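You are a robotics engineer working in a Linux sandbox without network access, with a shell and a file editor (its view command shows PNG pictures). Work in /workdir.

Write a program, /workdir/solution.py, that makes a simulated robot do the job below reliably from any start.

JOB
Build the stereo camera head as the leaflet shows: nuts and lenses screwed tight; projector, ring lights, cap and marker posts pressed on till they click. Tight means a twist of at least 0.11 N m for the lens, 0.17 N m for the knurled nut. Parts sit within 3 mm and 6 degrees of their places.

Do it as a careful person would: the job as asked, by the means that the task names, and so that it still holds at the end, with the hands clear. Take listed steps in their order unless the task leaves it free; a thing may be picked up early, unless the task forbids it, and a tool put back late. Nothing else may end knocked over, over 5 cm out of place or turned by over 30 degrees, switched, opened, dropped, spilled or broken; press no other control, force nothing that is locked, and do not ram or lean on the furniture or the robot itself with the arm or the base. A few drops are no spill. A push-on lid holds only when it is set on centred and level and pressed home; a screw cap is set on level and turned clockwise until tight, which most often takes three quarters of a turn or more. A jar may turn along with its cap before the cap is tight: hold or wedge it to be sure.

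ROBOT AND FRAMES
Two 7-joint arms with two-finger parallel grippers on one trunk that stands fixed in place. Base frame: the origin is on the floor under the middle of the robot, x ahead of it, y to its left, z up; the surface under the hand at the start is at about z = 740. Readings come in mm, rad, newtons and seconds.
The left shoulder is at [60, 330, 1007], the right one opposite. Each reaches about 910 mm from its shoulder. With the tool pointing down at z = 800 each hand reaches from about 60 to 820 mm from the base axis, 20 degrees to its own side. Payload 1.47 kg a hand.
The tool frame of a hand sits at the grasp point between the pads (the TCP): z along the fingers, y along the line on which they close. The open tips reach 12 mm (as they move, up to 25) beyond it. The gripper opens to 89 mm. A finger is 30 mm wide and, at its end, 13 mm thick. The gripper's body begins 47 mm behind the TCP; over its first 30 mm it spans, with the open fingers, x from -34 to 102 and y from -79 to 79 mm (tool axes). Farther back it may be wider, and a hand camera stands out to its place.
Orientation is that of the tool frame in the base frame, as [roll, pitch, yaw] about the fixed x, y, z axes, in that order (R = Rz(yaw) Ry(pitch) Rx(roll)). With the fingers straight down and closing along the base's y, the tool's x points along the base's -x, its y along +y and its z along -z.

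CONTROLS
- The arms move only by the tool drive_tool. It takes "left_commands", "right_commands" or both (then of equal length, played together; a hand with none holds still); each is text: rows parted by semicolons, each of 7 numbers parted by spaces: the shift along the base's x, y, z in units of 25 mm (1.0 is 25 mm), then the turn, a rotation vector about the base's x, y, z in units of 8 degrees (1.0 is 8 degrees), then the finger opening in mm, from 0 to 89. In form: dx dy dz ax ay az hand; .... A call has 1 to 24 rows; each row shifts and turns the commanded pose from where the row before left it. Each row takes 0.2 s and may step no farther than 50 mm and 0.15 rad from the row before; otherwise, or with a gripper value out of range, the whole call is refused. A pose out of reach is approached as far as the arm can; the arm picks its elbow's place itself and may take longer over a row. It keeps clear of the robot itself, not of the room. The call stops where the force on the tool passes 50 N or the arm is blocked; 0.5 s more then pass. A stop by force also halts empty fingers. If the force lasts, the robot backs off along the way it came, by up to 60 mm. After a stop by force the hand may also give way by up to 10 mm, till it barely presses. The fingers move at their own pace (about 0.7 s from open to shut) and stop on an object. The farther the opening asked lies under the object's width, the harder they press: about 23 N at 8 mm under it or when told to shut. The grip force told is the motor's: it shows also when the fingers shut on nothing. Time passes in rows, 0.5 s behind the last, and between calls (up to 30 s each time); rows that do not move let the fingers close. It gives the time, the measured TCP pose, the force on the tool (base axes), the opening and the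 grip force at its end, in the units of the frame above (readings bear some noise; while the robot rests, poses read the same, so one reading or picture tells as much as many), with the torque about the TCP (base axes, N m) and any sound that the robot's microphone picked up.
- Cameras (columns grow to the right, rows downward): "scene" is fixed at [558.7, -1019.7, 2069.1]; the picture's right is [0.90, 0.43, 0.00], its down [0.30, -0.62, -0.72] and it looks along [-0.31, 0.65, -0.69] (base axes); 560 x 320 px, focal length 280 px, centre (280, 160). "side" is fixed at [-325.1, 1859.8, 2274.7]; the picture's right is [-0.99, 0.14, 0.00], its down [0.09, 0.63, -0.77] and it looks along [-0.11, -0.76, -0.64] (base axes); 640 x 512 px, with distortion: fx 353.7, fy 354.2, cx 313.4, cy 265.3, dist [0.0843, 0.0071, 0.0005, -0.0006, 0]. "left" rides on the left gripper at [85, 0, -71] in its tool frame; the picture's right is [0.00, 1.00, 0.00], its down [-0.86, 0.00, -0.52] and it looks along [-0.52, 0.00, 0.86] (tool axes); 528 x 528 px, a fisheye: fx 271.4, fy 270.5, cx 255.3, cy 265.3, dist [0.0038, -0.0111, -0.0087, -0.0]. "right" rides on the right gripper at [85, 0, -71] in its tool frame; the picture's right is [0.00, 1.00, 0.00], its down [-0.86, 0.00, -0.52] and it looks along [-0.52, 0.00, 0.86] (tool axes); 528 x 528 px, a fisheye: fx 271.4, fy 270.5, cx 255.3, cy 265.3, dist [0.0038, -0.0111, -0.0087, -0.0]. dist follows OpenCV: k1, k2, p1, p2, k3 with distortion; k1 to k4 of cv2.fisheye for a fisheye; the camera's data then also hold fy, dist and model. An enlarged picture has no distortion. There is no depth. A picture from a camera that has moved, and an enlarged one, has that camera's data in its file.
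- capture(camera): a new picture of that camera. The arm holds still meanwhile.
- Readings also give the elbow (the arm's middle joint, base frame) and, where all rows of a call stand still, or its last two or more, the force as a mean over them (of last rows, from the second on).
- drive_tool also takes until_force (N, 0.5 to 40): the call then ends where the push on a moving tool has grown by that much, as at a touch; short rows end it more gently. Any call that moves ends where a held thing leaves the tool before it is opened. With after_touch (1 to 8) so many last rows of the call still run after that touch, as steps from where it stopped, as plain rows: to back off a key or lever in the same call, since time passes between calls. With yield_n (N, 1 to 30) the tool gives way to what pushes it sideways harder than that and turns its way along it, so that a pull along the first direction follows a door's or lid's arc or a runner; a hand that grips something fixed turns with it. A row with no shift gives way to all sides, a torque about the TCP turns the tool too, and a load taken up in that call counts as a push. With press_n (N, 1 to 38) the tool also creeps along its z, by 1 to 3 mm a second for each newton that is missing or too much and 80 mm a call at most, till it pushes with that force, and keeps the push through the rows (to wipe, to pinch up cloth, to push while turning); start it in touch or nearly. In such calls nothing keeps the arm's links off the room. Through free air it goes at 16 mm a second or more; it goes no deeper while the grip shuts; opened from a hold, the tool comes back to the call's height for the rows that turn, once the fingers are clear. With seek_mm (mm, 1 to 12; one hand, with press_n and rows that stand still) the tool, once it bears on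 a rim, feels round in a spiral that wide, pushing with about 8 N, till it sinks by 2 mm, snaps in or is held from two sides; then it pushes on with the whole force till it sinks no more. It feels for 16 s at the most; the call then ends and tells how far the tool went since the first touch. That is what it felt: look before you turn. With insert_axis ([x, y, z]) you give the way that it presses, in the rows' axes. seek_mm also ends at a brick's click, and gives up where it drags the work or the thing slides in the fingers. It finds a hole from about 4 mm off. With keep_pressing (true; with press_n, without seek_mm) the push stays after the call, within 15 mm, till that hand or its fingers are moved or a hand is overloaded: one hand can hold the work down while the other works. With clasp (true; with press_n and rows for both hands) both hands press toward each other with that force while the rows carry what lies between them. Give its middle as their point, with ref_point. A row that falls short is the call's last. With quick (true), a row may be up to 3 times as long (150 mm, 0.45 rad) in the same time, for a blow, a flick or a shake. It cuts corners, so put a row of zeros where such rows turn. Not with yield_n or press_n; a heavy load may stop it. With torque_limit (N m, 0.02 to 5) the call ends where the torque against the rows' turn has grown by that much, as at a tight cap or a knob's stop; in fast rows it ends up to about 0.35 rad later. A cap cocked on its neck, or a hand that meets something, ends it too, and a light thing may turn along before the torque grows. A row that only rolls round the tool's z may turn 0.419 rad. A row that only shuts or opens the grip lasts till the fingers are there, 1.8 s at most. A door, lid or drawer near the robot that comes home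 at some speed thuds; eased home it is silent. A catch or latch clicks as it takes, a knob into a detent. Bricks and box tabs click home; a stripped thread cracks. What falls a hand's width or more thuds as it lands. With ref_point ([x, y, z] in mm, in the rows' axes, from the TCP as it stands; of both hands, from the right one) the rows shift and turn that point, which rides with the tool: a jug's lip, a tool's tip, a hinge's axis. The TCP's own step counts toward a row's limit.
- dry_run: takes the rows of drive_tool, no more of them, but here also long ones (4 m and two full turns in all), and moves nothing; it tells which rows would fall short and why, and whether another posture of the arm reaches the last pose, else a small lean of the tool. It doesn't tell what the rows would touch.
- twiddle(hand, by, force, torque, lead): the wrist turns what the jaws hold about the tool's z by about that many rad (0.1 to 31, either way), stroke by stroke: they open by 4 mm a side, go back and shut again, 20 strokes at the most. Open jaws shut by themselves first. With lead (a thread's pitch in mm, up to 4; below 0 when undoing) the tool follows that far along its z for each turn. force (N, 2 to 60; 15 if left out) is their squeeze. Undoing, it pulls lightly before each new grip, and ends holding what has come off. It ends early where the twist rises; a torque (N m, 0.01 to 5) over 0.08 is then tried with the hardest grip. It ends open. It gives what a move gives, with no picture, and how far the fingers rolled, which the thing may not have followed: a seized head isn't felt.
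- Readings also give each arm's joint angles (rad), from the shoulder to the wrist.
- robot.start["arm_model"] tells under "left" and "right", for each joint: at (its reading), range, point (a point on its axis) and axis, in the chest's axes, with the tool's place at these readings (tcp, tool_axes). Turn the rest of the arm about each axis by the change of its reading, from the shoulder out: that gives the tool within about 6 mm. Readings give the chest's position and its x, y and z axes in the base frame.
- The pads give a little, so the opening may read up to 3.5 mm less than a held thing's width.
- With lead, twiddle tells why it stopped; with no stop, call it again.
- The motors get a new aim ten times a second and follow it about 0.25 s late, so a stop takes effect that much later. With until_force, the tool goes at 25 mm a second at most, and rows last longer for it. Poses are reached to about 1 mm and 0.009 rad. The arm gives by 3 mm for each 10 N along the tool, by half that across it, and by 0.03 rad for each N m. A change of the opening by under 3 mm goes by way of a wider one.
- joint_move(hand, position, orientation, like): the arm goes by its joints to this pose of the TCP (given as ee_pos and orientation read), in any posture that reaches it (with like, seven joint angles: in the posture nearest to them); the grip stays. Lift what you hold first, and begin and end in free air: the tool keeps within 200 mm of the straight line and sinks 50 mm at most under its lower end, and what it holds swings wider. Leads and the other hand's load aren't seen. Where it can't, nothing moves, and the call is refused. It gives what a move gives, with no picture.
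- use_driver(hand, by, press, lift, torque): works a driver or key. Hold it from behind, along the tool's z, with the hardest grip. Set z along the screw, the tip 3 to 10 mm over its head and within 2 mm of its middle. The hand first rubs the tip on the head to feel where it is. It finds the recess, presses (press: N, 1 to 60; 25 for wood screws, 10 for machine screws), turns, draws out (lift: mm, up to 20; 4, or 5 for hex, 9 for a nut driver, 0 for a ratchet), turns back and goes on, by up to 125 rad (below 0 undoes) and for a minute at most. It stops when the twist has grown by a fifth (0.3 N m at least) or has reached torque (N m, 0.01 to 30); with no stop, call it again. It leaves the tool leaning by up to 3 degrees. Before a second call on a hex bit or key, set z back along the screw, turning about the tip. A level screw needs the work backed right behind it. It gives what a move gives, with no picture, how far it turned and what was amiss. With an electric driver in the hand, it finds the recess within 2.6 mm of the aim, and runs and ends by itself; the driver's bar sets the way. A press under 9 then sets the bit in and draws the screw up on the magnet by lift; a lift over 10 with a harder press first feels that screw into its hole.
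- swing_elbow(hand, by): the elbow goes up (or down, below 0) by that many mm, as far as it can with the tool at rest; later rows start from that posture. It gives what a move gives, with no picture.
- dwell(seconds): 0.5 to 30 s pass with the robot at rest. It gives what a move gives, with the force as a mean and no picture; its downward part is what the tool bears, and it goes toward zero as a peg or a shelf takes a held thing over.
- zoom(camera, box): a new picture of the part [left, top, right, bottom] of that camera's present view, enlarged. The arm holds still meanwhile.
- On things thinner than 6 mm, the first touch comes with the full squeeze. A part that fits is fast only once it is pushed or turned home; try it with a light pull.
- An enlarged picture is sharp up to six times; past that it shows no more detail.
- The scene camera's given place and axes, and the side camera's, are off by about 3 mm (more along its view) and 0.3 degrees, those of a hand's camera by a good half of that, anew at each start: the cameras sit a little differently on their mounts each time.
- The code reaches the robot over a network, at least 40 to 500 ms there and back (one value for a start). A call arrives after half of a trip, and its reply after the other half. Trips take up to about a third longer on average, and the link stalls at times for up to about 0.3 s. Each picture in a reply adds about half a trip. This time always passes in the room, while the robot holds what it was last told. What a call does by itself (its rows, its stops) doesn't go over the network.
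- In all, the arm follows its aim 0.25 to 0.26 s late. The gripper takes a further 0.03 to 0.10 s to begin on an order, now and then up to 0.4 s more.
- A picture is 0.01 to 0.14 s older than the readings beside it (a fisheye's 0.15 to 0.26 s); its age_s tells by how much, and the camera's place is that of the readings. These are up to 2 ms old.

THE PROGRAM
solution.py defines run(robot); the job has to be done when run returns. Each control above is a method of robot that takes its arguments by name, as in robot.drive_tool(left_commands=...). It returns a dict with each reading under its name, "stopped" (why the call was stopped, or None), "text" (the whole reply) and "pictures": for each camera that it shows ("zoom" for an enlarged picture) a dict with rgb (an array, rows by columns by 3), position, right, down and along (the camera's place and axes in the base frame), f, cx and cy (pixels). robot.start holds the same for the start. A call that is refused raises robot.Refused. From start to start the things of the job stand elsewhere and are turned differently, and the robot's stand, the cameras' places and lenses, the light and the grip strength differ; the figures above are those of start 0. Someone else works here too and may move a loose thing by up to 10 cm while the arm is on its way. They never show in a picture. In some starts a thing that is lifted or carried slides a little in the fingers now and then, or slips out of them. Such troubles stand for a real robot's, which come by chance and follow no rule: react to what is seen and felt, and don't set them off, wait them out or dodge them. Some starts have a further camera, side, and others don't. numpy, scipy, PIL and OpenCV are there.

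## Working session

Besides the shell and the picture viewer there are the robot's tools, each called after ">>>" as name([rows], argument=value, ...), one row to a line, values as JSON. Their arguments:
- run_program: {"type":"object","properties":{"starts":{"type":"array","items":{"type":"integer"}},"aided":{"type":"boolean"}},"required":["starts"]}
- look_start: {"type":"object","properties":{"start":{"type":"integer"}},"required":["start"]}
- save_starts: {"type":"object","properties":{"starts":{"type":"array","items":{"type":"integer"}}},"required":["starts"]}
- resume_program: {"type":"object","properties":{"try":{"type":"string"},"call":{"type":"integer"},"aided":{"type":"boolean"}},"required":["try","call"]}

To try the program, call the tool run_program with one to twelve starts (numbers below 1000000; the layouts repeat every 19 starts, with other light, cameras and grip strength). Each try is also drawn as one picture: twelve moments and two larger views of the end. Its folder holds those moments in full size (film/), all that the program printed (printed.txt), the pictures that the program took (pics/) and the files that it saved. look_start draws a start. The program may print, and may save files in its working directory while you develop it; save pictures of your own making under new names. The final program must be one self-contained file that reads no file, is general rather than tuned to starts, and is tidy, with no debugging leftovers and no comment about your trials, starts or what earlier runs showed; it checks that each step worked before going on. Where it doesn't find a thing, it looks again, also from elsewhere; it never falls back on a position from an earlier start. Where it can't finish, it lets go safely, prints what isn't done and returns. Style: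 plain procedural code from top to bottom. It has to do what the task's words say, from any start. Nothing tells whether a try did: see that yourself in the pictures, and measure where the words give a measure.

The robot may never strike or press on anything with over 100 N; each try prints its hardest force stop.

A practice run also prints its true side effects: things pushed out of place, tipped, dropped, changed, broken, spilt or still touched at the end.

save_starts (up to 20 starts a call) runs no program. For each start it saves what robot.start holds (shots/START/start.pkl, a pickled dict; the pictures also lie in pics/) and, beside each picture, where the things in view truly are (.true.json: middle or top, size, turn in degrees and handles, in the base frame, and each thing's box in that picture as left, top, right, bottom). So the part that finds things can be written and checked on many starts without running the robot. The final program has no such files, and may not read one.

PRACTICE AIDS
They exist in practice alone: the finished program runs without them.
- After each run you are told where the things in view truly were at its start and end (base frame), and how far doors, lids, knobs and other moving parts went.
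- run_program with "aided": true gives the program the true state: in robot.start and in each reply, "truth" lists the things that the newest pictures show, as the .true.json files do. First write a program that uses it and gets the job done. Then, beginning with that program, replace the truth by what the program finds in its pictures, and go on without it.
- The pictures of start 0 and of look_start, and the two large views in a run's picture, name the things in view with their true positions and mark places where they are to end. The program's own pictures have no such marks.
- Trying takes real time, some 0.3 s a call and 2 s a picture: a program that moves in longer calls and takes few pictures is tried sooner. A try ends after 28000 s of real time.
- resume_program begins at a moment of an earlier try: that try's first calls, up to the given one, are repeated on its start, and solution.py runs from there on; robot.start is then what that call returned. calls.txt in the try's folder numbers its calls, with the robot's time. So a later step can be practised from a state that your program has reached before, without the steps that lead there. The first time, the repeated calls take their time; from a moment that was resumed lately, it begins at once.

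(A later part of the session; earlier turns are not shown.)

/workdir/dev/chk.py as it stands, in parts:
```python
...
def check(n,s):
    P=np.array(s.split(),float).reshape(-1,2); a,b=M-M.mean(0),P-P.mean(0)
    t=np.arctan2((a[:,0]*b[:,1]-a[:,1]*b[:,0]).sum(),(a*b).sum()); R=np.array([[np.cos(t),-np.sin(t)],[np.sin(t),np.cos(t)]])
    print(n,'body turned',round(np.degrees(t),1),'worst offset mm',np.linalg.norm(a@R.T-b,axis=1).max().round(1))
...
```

>>> run_program(starts=[610,612,614,616,618,620,622,624,626,628])

```text
start 610: the program ran to its end; ended at 989 s after 521 calls; force stops 0; side effects: none; picture: runs/041_start610/film.png
truly, at the start (base frame, mm): face plate middle [617.0, -70.0, 744.0], turned 92.0 degrees; camera module middle [362.0, 140.0, 761.0], turned -52.0 degrees; camera module middle [458.0, -305.0, 761.0], turned 78.0 degrees; dot projector middle [643.0, 110.0, 765.0], turned 36.0 degrees; diffuser cap middle [364.0, -420.0, 746.0], turned 129.0 degrees; lens middle [439.0, 184.0, 759.0], turned -12.0 degrees; ring light middle [705.0, 193.0, 747.0], turned -118.0 degrees; knurled nut middle [447.0, 118.0, 748.0], turned 156.0 degrees; lens middle [535.0, -321.0, 759.0], turned -46.0 degrees; ring light middle [657.0, -268.0, 747.0], turned 152.0 degrees; knurled nut middle [656.0, -368.0, 748.0], turned 141.0 degrees; marker post middle [360.0, -50.0, 789.0], turned 90.0 degrees; marker post middle [360.0, -110.0, 789.0], turned 90.0 degrees; marker post middle [360.0, -170.0, 789.0], turned 90.0 degrees; stereo head body middle [495.0, -110.0, 767.0], turned -90.0 degrees; leaflet middle [828.0, -115.0, 873.0], turned -92.0 degrees
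truly, at the end (base frame, mm): face plate middle [491.0, -107.0, 782.0], turned -90.0 degrees; camera module middle [492.0, -44.0, 769.0], turned -89.0 degrees; camera module middle [492.0, -172.0, 769.0], turned 91.0 degrees; dot projector middle [492.0, -108.0, 773.0], turned 90.0 degrees; diffuser cap middle [492.0, -108.0, 795.0], turned 174.0 degrees; lens middle [492.0, -44.0, 805.0], turned -25.0 degrees; ring light middle [492.0, -43.0, 794.0], turned -148.0 degrees; knurled nut middle [501.0, 12.0, 795.0], turned 127.0 degrees; lens middle [492.0, -172.0, 805.0], turned -16.0 degrees; ring light middle [491.0, -171.0, 794.0], turned 167.0 degrees; knurled nut middle [500.0, -228.0, 795.0], turned 136.0 degrees; marker post middle [443.0, -8.0, 789.0], turned 89.0 degrees; marker post middle [442.0, -218.0, 789.0], turned 60.0 degrees; marker post middle [542.0, -138.0, 789.0], turned 90.0 degrees; stereo head body middle [492.0, -108.0, 767.0], turned -90.0 degrees; red plug middle [345.0, -618.0, 747.0], turned 0.0 degrees
Trying again: the nut slipped out of the fingers.
The stereo camera head is built.

start 612: the program ran to its end; ended at 908 s after 463 calls; force stops 0; side effects: none; picture: runs/041_start612/film.png
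truly, at the start (base frame, mm): face plate middle [561.0, 89.0, 744.0], turned -89.0 degrees; camera module middle [553.0, 299.0, 761.0], turned 16.0 degrees; camera module middle [304.0, -190.0, 761.0], turned -18.0 degrees; dot projector middle [375.0, 370.0, 765.0], turned 148.0 degrees; diffuser cap middle [590.0, -90.0, 746.0], turned -110.0 degrees; lens middle [393.0, 265.0, 759.0], turned 172.0 degrees; ring light middle [673.0, 182.0, 747.0], turned -96.0 degrees; knurled nut middle [461.0, 262.0, 748.0], turned -99.0 degrees; lens middle [539.0, -249.0, 759.0], turned -177.0 degrees; ring light middle [382.0, -88.0, 747.0], turned -90.0 degrees; knurled nut middle [407.0, -191.0, 748.0], turned 73.0 degrees; marker post middle [310.0, 150.0, 789.0], turned 90.0 degrees; marker post middle [310.0, 90.0, 789.0], turned 90.0 degrees; marker post middle [310.0, 30.0, 789.0], turned 90.0 degrees; stereo head body middle [445.0, 90.0, 767.0], turned -90.0 degrees; yellow plug middle [472.0, -408.0, 746.0], turned 0.0 degrees
truly, at the end (base frame, mm): face plate middle [444.0, 91.0, 782.0], turned -90.0 degrees; camera module middle [443.0, 154.0, 769.0], turned 1.0 degrees; camera module middle [444.0, 27.0, 769.0], turned 2.0 degrees; dot projector middle [444.0, 90.0, 773.0], turned 90.0 degrees; diffuser cap middle [444.0, 90.0, 795.0], turned -80.0 degrees; lens middle [443.0, 154.0, 805.0], turned 159.0 degrees; ring light middle [443.0, 155.0, 794.0], turned -110.0 degrees; knurled nut middle [451.0, 211.0, 795.0], turned -124.0 degrees; lens middle [444.0, 27.0, 805.0], turned -146.0 degrees; ring light middle [444.0, 27.0, 794.0], turned -89.0 degrees; knurled nut middle [452.0, -29.0, 795.0], turned 69.0 degrees; marker post middle [393.0, 190.0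, 789.0], turned 105.0 degrees; marker post middle [394.0, -20.0, 789.0], turned 91.0 degrees; marker post middle [494.0, 61.0, 789.0], turned 120.0 degrees; red plug middle [295.0, -418.0, 747.0], turned 0.0 degrees; yellow plug middle [472.0, -408.0, 746.0], turned 0.0 degrees
Trying again: the projector is not where it was.
The stereo camera head is built.

start 614: the program ran to its end; ended at 829 s after 435 calls; force stops 0; side effects: none; picture: runs/041_start614/film.png
truly, at the start (base frame, mm): face plate middle [668.0, 57.0, 744.0], turned -95.0 degrees; camera module middle [461.0, 201.0, 761.0], turned -96.0 degrees; camera module middle [602.0, -204.0, 761.0], turned 87.0 degrees; dot projector middle [611.0, 332.0, 765.0], turned 83.0 degrees; diffuser cap middle [592.0, 46.0, 746.0], turned 71.0 degrees; lens middle [541.0, 281.0, 759.0], turned -58.0 degrees; ring light middle [627.0, 254.0, 747.0], turned -135.0 degrees; knurled nut middle [378.0, 189.0, 748.0], turned -64.0 degrees; lens middle [622.0, -272.0, 759.0], turned -144.0 degrees; ring light middle [493.0, -258.0, 747.0], turned -69.0 degrees; knurled nut middle [332.0, -388.0, 748.0], turned -172.0 degrees; marker post middle [360.0, 50.0, 789.0], turned 90.0 degrees; marker post middle [360.0, -10.0, 789.0], turned 90.0 degrees; marker post middle [360.0, -70.0, 789.0], turned 90.0 degrees; stereo head body middle [495.0, -10.0, 767.0], turned -90.0 degrees
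truly, at the end (base frame, mm): face plate middle [491.0, -16.0, 782.0], turned -91.0 degrees; camera module middle [493.0, 48.0, 769.0], turned -90.0 degrees; camera module middle [491.0, -80.0, 769.0], turned 90.0 degrees; dot projector middle [492.0, -16.0, 773.0], turned 89.0 degrees; diffuser cap middle [492.0, -16.0, 795.0], turned 41.0 degrees; lens middle [493.0, 48.0, 805.0], turned -73.0 degrees; ring light middle [492.0, 48.0, 794.0], turned -151.0 degrees; knurled nut middle [502.0, 104.0, 795.0], turned -92.0 degrees; lens middle [491.0, -80.0, 805.0], turned -129.0 degrees; ring light middle [490.0, -80.0, 794.0], turned -56.0 degrees; knurled nut middle [498.0, -136.0, 795.0], turned -175.0 degrees; marker post middle [444.0, 85.0, 789.0], turned 104.0 degrees; marker post middle [440.0, -125.0, 789.0], turned 75.0 degrees; marker post middle [542.0, -47.0, 789.0], turned 74.0 degrees; red plug middle [345.0, -518.0, 747.0], turned 0.0 degrees; yellow plug middle [522.0, -508.0, 746.0], turned 0.0 degrees
The stereo camera head is built.

start 616: the program ran to its end; ended at 930 s after 484 calls; force stops 0; side effects: none; picture: runs/041_start616/film.png
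truly, at the start (base frame, mm): face plate middle [737.0, -101.0, 744.0], turned -96.0 degrees; camera module middle [409.0, 232.0, 761.0], turned 85.0 degrees; camera module middle [393.0, -228.0, 761.0], turned -54.0 degrees; dot projector middle [441.0, 312.0, 765.0], turned -143.0 degrees; diffuser cap middle [649.0, -7.0, 746.0], turned 154.0 degrees; lens middle [503.0, 298.0, 759.0], turned 47.0 degrees; ring light middle [696.0, 165.0, 747.0], turned -83.0 degrees; knurled nut middle [525.0, 352.0, 748.0], turned -87.0 degrees; lens middle [476.0, -345.0, 759.0], turned -49.0 degrees; ring light middle [424.0, -100.0, 747.0], turned -8.0 degrees; knurled nut middle [451.0, -163.0, 748.0], turned 88.0 degrees; marker post middle [410.0, 100.0, 789.0], turned 90.0 degrees; marker post middle [410.0, 40.0, 789.0], turned 90.0 degrees; marker post middle [410.0, -20.0, 789.0], turned 90.0 degrees; stereo head body middle [545.0, 40.0, 767.0], turned -90.0 degrees; red plug middle [395.0, -468.0, 747.0], turned 0.0 degrees
truly, at the end (base frame, mm): face plate middle [545.0, 41.0, 782.0], turned -90.0 degrees; camera module middle [545.0, 105.0, 769.0], turned 91.0 degrees; camera module middle [545.0, -23.0, 769.0], turned 1.0 degrees; dot projector middle [545.0, 41.0, 773.0], turned -90.0 degrees; diffuser cap middle [545.0, 41.0, 795.0], turned 168.0 degrees; lens middle [545.0, 105.0, 805.0], turned 34.0 degrees; ring light middle [545.0, 105.0, 794.0], turned -98.0 degrees; knurled nut middle [553.0, 161.0, 795.0], turned -111.0 degrees; lens middle [545.0, -23.0, 805.0], turned -33.0 degrees; ring light middle [545.0, -23.0, 794.0], turned 7.0 degrees; knurled nut middle [553.0, -79.0, 795.0], turned 67.0 degrees; marker post middle [495.0, 141.0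, 789.0], turned 105.0 degrees; marker post middle [495.0, -69.0, 789.0], turned 75.0 degrees; marker post middle [595.0, 11.0, 789.0], turned 90.0 degrees; red plug middle [395.0, -468.0, 747.0], turned 0.0 degrees; white plug middle [484.0, -515.0, 746.0], turned 0.0 degrees
Trying again: the lens is not where it was.
The stereo camera head is built.

start 618: the program ran to its end; ended at 785 s after 439 calls; force stops 0; side effects: none; picture: runs/041_start618/film.png
truly, at the start (base frame, mm): face plate middle [558.0, 62.0, 744.0], turned -89.0 degrees; camera module middle [329.0, 292.0, 761.0], turned 175.0 degrees; camera module middle [389.0, -203.0, 761.0], turned 130.0 degrees; dot projector middle [321.0, -138.0, 765.0], turned 93.0 degrees; diffuser cap middle [323.0, -200.0, 746.0], turned 175.0 degrees; lens middle [340.0, 178.0, 759.0], turned 140.0 degrees; ring light middle [458.0, 264.0, 747.0], turned -142.0 degrees; knurled nut middle [272.0, 123.0, 748.0], turned -128.0 degrees; lens middle [361.0, -415.0, 759.0], turned 174.0 degrees; ring light middle [509.0, -218.0, 747.0], turned 10.0 degrees; knurled nut middle [392.0, -292.0, 748.0], turned 4.0 degrees; marker post middle [310.0, 50.0, 789.0], turned 90.0 degrees; marker post middle [310.0, -10.0, 789.0], turned 90.0 degrees; marker post middle [310.0, -70.0, 789.0], turned 90.0 degrees; stereo head body middle [445.0, -10.0, 767.0], turned -90.0 degrees; yellow plug middle [472.0, -508.0, 746.0], turned 0.0 degrees
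truly, at the end (base frame, mm): face plate middle [438.0, -12.0, 782.0], turned -89.0 degrees; camera module middle [438.0, 52.0, 769.0], turned -178.0 degrees; camera module middle [440.0, -76.0, 769.0], turned -179.0 degrees; dot projector middle [439.0, -12.0, 773.0], turned 91.0 degrees; diffuser cap middle [439.0, -12.0, 795.0], turned 178.0 degrees; lens middle [438.0, 52.0, 805.0], turned 127.0 degrees; ring light middle [437.0, 52.0, 794.0], turned -170.0 degrees; knurled nut middle [445.0, 108.0, 795.0], turned -131.0 degrees; lens middle [440.0, -76.0, 805.0], turned -124.0 degrees; ring light middle [439.0, -76.0, 794.0], turned 42.0 degrees; knurled nut middle [448.0, -132.0, 795.0], turned -1.0 degrees; marker post middle [387.0, 88.0, 789.0], turned 105.0 degrees; marker post middle [390.0, -122.0, 789.0], turned 61.0 degrees; marker post middle [489.0, -41.0, 789.0], turned 91.0 degrees; yellow plug middle [472.0, -508.0, 746.0], turned 0.0 degrees; red plug middle [295.0, -518.0, 747.0], turned 0.0 degrees
The stereo camera head is built.

start 620: the program ran to its end; ended at 931 s after 476 calls; force stops 0; side effects: none; picture: runs/041_start620/film.png
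truly, at the start (base frame, mm): face plate middle [735.0, -6.0, 744.0], turned 101.0 degrees; camera module middle [592.0, 287.0, 761.0], turned -49.0 degrees; camera module middle [428.0, -248.0, 761.0], turned -87.0 degrees; dot projector middle [407.0, 242.0, 765.0], turned -41.0 degrees; diffuser cap middle [451.0, -150.0, 746.0], turned -74.0 degrees; lens middle [514.0, 322.0, 759.0], turned -93.0 degrees; ring light middle [673.0, 204.0, 747.0], turned -166.0 degrees; knurled nut middle [520.0, 214.0, 748.0], turned -26.0 degrees; lens middle [592.0, -184.0, 759.0], turned 130.0 degrees; ring light middle [690.0, -198.0, 747.0], turned -130.0 degrees; knurled nut middle [564.0, -291.0, 748.0], turned 17.0 degrees; marker post middle [410.0, 100.0, 789.0], turned 90.0 degrees; marker post middle [410.0, 40.0, 789.0], turned 90.0 degrees; marker post middle [410.0, -20.0, 789.0], turned 90.0 degrees; stereo head body middle [545.0, 40.0, 767.0], turned -90.0 degrees; red plug middle [395.0, -468.0, 747.0], turned 0.0 degrees
truly, at the end (base frame, mm): face plate middle [544.0, 38.0, 782.0], turned -91.0 degrees; camera module middle [545.0, 102.0, 769.0], turned -90.0 degrees; camera module middle [544.0, -26.0, 769.0], turned -90.0 degrees; dot projector middle [544.0, 38.0, 773.0], turned -91.0 degrees; diffuser cap middle [544.0, 38.0, 795.0], turned -59.0 degrees; lens middle [545.0, 102.0, 805.0], turned -119.0 degrees; ring light middle [545.0, 102.0, 794.0], turned 179.0 degrees; knurled nut middle [553.0, 158.0, 795.0], turned -79.0 degrees; lens middle [544.0, -26.0, 805.0], turned 160.0 degrees; ring light middle [543.0, -26.0, 794.0], turned -101.0 degrees; knurled nut middle [551.0, -82.0, 795.0], turned 13.0 degrees; marker post middle [495.0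, 139.0, 789.0], turned 104.0 degrees; marker post middle [493.0, -71.0, 789.0], turned 74.0 degrees; marker post middle [594.0, 8.0, 789.0], turned 89.0 degrees; red plug middle [395.0, -468.0, 747.0], turned 0.0 degrees; white plug middle [484.0, -515.0, 746.0], turned 0.0 degrees
Trying again: the projector is not where it was.
The stereo camera head is built.

start 622: the program ran to its end; ended at 1021 s after 475 calls; force stops 0; side effects: none; picture: runs/041_start622/film.png
truly, at the start (base frame, mm): face plate middle [725.0, -26.0, 744.0], turned -87.0 degrees; camera module middle [486.0, 179.0, 761.0], turned 134.0 degrees; camera module middle [453.0, -282.0, 761.0], turned -118.0 degrees; dot projector middle [412.0, 222.0, 765.0], turned 180.0 degrees; diffuser cap middle [387.0, -168.0, 746.0], turned 119.0 degrees; lens middle [756.0, 195.0, 759.0], turned 3.0 degrees; ring light middle [611.0, 202.0, 747.0], turned -33.0 degrees; knurled nut middle [501.0, 342.0, 748.0], turned 11.0 degrees; lens middle [398.0, -362.0, 759.0], turned 82.0 degrees; ring light middle [704.0, -257.0, 747.0], turned 109.0 degrees; knurled nut middle [470.0, -222.0, 748.0], turned -145.0 degrees; marker post middle [410.0, 50.0, 789.0], turned 90.0 degrees; marker post middle [410.0, -10.0, 789.0], turned 90.0 degrees; marker post middle [410.0, -70.0, 789.0], turned 90.0 degrees; stereo head body middle [545.0, -10.0, 767.0], turned -90.0 degrees; yellow plug middle [572.0, -508.0, 746.0], turned 0.0 degrees
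truly, at the end (base frame, mm): face plate middle [543.0, -10.0, 782.0], turned -91.0 degrees; camera module middle [543.0, 54.0, 769.0], turned 91.0 degrees; camera module middle [542.0, -74.0, 769.0], turned -91.0 degrees; dot projector middle [543.0, -10.0, 773.0], turned 89.0 degrees; diffuser cap middle [543.0, -10.0, 795.0], turned 130.0 degrees; lens middle [543.0, 54.0, 805.0], turned -56.0 degrees; ring light middle [544.0, 54.0, 794.0], turned -49.0 degrees; knurled nut middle [552.0, 110.0, 795.0], turned -39.0 degrees; lens middle [542.0, -74.0, 805.0], turned 111.0 degrees; ring light middle [542.0, -74.0, 794.0], turned 121.0 degrees; knurled nut middle [549.0, -130.0, 795.0], turned -165.0 degrees; marker post middle [494.0, 91.0, 789.0], turned 104.0 degrees; marker post middle [491.0, -119.0, 789.0], turned 74.0 degrees; marker post middle [592.0, -41.0, 789.0], turned 74.0 degrees; red plug middle [395.0, -518.0, 747.0], turned 0.0 degrees; white plug middle [484.0, -565.0, 746.0], turned 0.0 degrees
The stereo camera head is built.

start 624: the program ran to its end; ended at 900 s after 479 calls; force stops 0; side effects: none; picture: runs/041_start624/film.png
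truly, at the start (base frame, mm): face plate middle [729.0, -76.0, 744.0], turned -91.0 degrees; camera module middle [471.0, 274.0, 761.0], turned 169.0 degrees; camera module middle [560.0, -204.0, 761.0], turned 131.0 degrees; dot projector middle [682.0, 327.0, 765.0], turned 172.0 degrees; diffuser cap middle [464.0, -336.0, 746.0], turned 104.0 degrees; lens middle [532.0, 207.0, 759.0], turned -92.0 degrees; ring light middle [718.0, 218.0, 747.0], turned -12.0 degrees; knurled nut middle [619.0, 210.0, 748.0], turned -152.0 degrees; lens middle [654.0, -240.0, 759.0], turned -121.0 degrees; ring light middle [665.0, -345.0, 747.0], turned 110.0 degrees; knurled nut middle [565.0, -315.0, 748.0], turned -2.0 degrees; marker post middle [460.0, 50.0, 789.0], turned 90.0 degrees; marker post middle [460.0, -10.0, 789.0], turned 90.0 degrees; marker post middle [460.0, -70.0, 789.0], turned 90.0 degrees; stereo head body middle [595.0, -10.0, 767.0], turned -90.0 degrees; red plug middle [445.0, -518.0, 747.0], turned 0.0 degrees
truly, at the end (base frame, mm): face plate middle [594.0, -9.0, 782.0], turned -90.0 degrees; camera module middle [594.0, 55.0, 769.0], turned -179.0 degrees; camera module middle [594.0, -73.0, 769.0], turned -179.0 degrees; dot projector middle [594.0, -9.0, 773.0], turned 90.0 degrees; diffuser cap middle [594.0, -9.0, 795.0], turned 135.0 degrees; lens middle [594.0, 55.0, 805.0], turned -105.0 degrees; ring light middle [594.0, 55.0, 794.0], turned -28.0 degrees; knurled nut middle [602.0, 111.0, 795.0], turned 175.0 degrees; lens middle [594.0, -73.0, 805.0], turned -105.0 degrees; ring light middle [594.0, -73.0, 794.0], turned 145.0 degrees; knurled nut middle [602.0, -129.0, 795.0], turned 10.0 degrees; marker post middle [544.0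, 91.0, 789.0], turned 105.0 degrees; marker post middle [544.0, -119.0, 789.0], turned 75.0 degrees; marker post middle [644.0, -39.0, 789.0], turned 75.0 degrees; red plug middle [445.0, -518.0, 747.0], turned 0.0 degrees; white plug middle [534.0, -565.0, 746.0], turned 0.0 degrees
Trying again: the camera module is not where it was.
The stereo camera head is built.

start 626: the program ran to its end; ended at 841 s after 452 calls; force stops 0; side effects: none; picture: runs/041_start626/film.png
truly, at the start (base frame, mm): face plate middle [637.0, -107.0, 744.0], turned -87.0 degrees; camera module middle [651.0, 153.0, 761.0], turned 161.0 degrees; camera module middle [435.0, -287.0, 761.0], turned 105.0 degrees; dot projector middle [544.0, 74.0, 765.0], turned -50.0 degrees; diffuser cap middle [661.0, -401.0, 746.0], turned -69.0 degrees; lens middle [486.0, 100.0, 759.0], turned 161.0 degrees; ring light middle [489.0, 180.0, 747.0], turned 105.0 degrees; knurled nut middle [402.0, 148.0, 748.0], turned 109.0 degrees; lens middle [526.0, -461.0, 759.0], turned 67.0 degrees; ring light middle [629.0, -300.0, 747.0], turned 93.0 degrees; knurled nut middle [404.0, -122.0, 748.0], turned 52.0 degrees; marker post middle [360.0, -50.0, 789.0], turned 90.0 degrees; marker post middle [360.0, -110.0, 789.0], turned 90.0 degrees; marker post middle [360.0, -170.0, 789.0], turned 90.0 degrees; stereo head body middle [495.0, -110.0, 767.0], turned -90.0 degrees
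truly, at the end (base frame, mm): face plate middle [490.0, -111.0, 782.0], turned -89.0 degrees; camera module middle [491.0, -47.0, 769.0], turned -179.0 degrees; camera module middle [491.0, -175.0, 769.0], turned -178.0 degrees; dot projector middle [491.0, -111.0, 773.0], turned -90.0 degrees; diffuser cap middle [491.0, -111.0, 795.0], turned -54.0 degrees; lens middle [491.0, -47.0, 805.0], turned 147.0 degrees; ring light middle [490.0, -47.0, 794.0], turned 89.0 degrees; knurled nut middle [498.0, 9.0, 795.0], turned 68.0 degrees; lens middle [491.0, -175.0, 805.0], turned 115.0 degrees; ring light middle [491.0, -175.0, 794.0], turned 109.0 degrees; knurled nut middle [500.0, -231.0, 795.0], turned 86.0 degrees; marker post middle [440.0, -11.0, 789.0], turned 90.0 degrees; marker post middle [442.0, -221.0, 789.0], turned 60.0 degrees; marker post middle [541.0, -141.0, 789.0], turned 91.0 degrees; stereo head body middle [491.0, -111.0, 767.0], turned -90.0 degrees; red plug middle [345.0, -618.0, 747.0], turned 0.0 degrees
The stereo camera head is built.

start 628: the program ran to its end; ended at 865 s after 451 calls; force stops 0; side effects: none; picture: runs/041_start628/film.png
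truly, at the start (base frame, mm): face plate middle [696.0, -49.0, 744.0], turned -95.0 degrees; camera module middle [573.0, 181.0, 761.0], turned -66.0 degrees; camera module middle [539.0, -236.0, 761.0], turned -160.0 degrees; dot projector middle [388.0, 311.0, 765.0], turned 79.0 degrees; diffuser cap middle [450.0, -119.0, 746.0], turned 88.0 degrees; lens middle [619.0, 255.0, 759.0], turned -58.0 degrees; ring light middle [465.0, 245.0, 747.0], turned 0.0 degrees; knurled nut middle [763.0, 245.0, 748.0], turned 171.0 degrees; lens middle [569.0, -413.0, 759.0], turned -94.0 degrees; ring light middle [696.0, -261.0, 747.0], turned 68.0 degrees; knurled nut middle [459.0, -218.0, 748.0], turned 133.0 degrees; marker post middle [410.0, 50.0, 789.0], turned 90.0 degrees; marker post middle [410.0, -10.0, 789.0], turned 90.0 degrees; marker post middle [410.0, -70.0, 789.0], turned 90.0 degrees; stereo head body middle [545.0, -10.0, 767.0], turned -90.0 degrees; red plug middle [395.0, -518.0, 747.0], turned 0.0 degrees
truly, at the end (base frame, mm): face plate middle [543.0, -8.0, 782.0], turned -90.0 degrees; camera module middle [542.0, 55.0, 769.0], turned -88.0 degrees; camera module middle [543.0, -73.0, 769.0], turned -88.0 degrees; dot projector middle [543.0, -9.0, 773.0], turned 90.0 degrees; diffuser cap middle [543.0, -9.0, 795.0], turned -166.0 degrees; lens middle [542.0, 55.0, 805.0], turned -71.0 degrees; ring light middle [542.0, 56.0, 794.0], turned -15.0 degrees; knurled nut middle [550.0, 111.0, 795.0], turned 103.0 degrees; lens middle [543.0, -73.0, 805.0], turned -62.0 degrees; ring light middle [543.0, -72.0, 794.0], turned 84.0 degrees; knurled nut middle [552.0, -129.0, 795.0], turned 124.0 degrees; marker post middle [492.0, 91.0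, 789.0], turned 105.0 degrees; marker post middle [494.0, -119.0, 789.0], turned 76.0 degrees; marker post middle [593.0, -38.0, 789.0], turned 75.0 degrees; red plug middle [395.0, -518.0, 747.0], turned 0.0 degrees; white plug middle [484.0, -565.0, 746.0], turned 0.0 degrees
The stereo camera head is built.
```

```bash
cd /workdir; cat > dev/chk41.py <<'EOF'
from chk import check
for n,s in {
610:"491 -107 492 -44 492 -172 492 -108 492 -108 492 -44 492 -43 501 12 492 -172 491 -171 500 -228 443 -8 442 -218 542 -138",
612:"444 91 443 154 444 27 444 90 444 90 443 154 443 155 451 211 444 27 444 27 452 -29 393 190 394 -20 494 61",
614:"491 -16 493 48 491 -80 492 -16 492 -16 493 48 492 48 502 104 491 -80 490 -80 498 -136 444 85 440 -125 542 -47",
616:"545 41 545 105 545 -23 545 41 545 41 545 105 545 105 553 161 545 -23 545 -23 553 -79 495 141 495 -69 595 11",
618:"438 -12 438 52 440 -76 439 -12 439 -12 438 52 437 52 445 108 440 -76 439 -76 448 -132 387 88 390 -122 489 -41",
620:"544 38 545 102 544 -26 544 38 544 38 545 102 545 102 553 158 544 -26 543 -26 551 -82 495 139 493 -71 594 8",
622:"543 -10 543 54 542 -74 543 -10 543 -10 543 54 544 54 552 110 542 -74 542 -74 549 -130 494 91 491 -119 592 -41",
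624:"594 -9 594 55 594 -73 594 -9 594 -9 594 55 594 55 602 111 594 -73 594 -73 602 -129 544 91 544 -119 644 -39",
626:"490 -111 491 -47 491 -175 491 -111 491 -111 491 -47 490 -47 498 9 491 -175 491 -175 500 -231 440 -11 442 -221 541 -141",
628:"543 -8 542 55 543 -73 543 -9 543 -9 542 55 542 56 550 111 543 -73 543 -72 552 -129 492 91 494 -119 593 -38"}.items(): check(n,s)
EOF
(cd dev; python3 chk41.py); cmp solution.py dev/solution_v11_final.py && cmp solution.py runs/041_start628/solution.py && echo "final file = tested file"; grep -c "truth\|open(\|pickle" solution.py; python3 - <<'EOF'
import glob,cv2,numpy as np
ims=[]
for n in range(610,629,2):
    f=sorted(glob.glob(f'runs/041_start{n}/pics/*zoom*.png'),key=lambda p:int(p.split('/')[-1].split('_')[0]))[-1]
    im=cv2.resize(cv2.imread(f),(256,256)); cv2.putText(im,str(n),(5,20),0,0.7,(0,255,255),2); ims.append(im)
cv2.imwrite('v/final41.png',np.vstack([np.hstack(ims[:5]),np.hstack(ims[5:])]))
EOF
```

```text
610 body turned -0.2 worst offset mm 1.3
612 body turned 0.4 worst offset mm 0.8
614 body turned -1.0 worst offset mm 0.9
616 body turned -0.0 worst offset mm 0.3
618 body turned 0.8 worst offset mm 0.8
620 body turned -0.6 worst offset mm 0.6
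622 body turned -0.8 worst offset mm 0.5
624 body turned 0.0 worst offset mm 0.3
626 body turned 0.4 worst offset mm 0.8
628 body turned 0.5 worst offset mm 0.8
final file = tested file
0
```

View /workdir/v/final41.png

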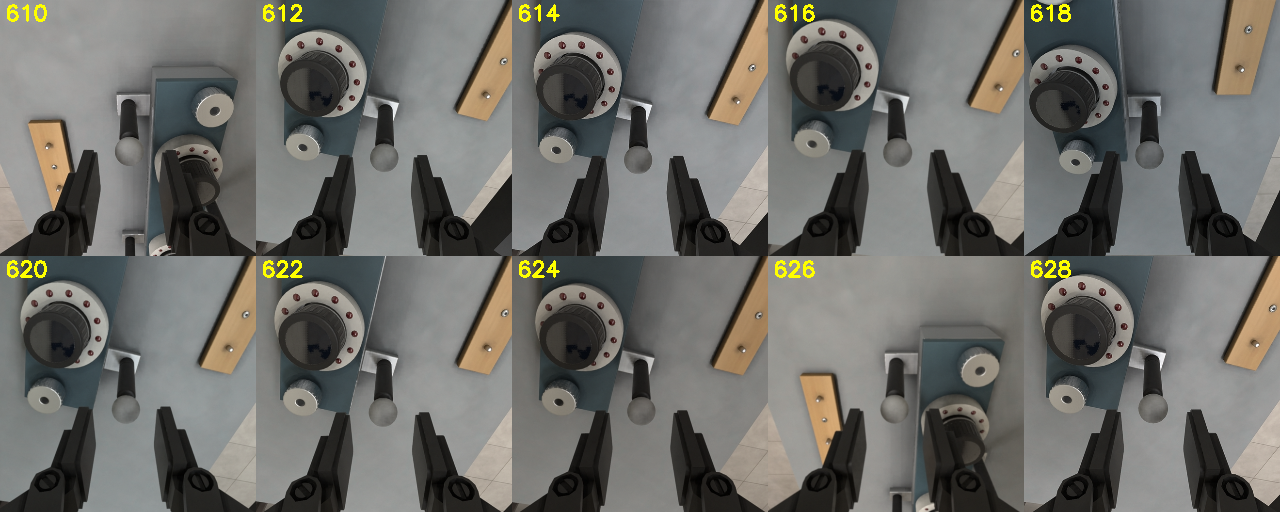

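```bash
cd /workdir && cmp solution.py dev/solution_v11_final.py && echo "identical to tested build" && python3 -m py_compile solution.py && echo compiles && wc -l solution.py && echo "--- file reading / truth / debug check:" && grep -nE "truth|open\(|pickle|np\.load|imread|imwrite|\.save\(|DEBUG|TODO" solution.py; echo "--- imports:"; grep -nE "^(import|from) " solution.py; echo "--- dirs:"; ls -d */ | head -30
```

```text
identical to tested build
compiles
1772 solution.py
--- file reading / truth / debug check:
--- imports:
7:from functools import lru_cache
8:from itertools import product
9:from types import SimpleNamespace as Record
11:import cv2
12:import numpy as np
13:from scipy.spatial.transform import Rotation
--- dirs:
__pycache__/
dev/
pics/
runs/
shots/
src/
start0/
v/
```

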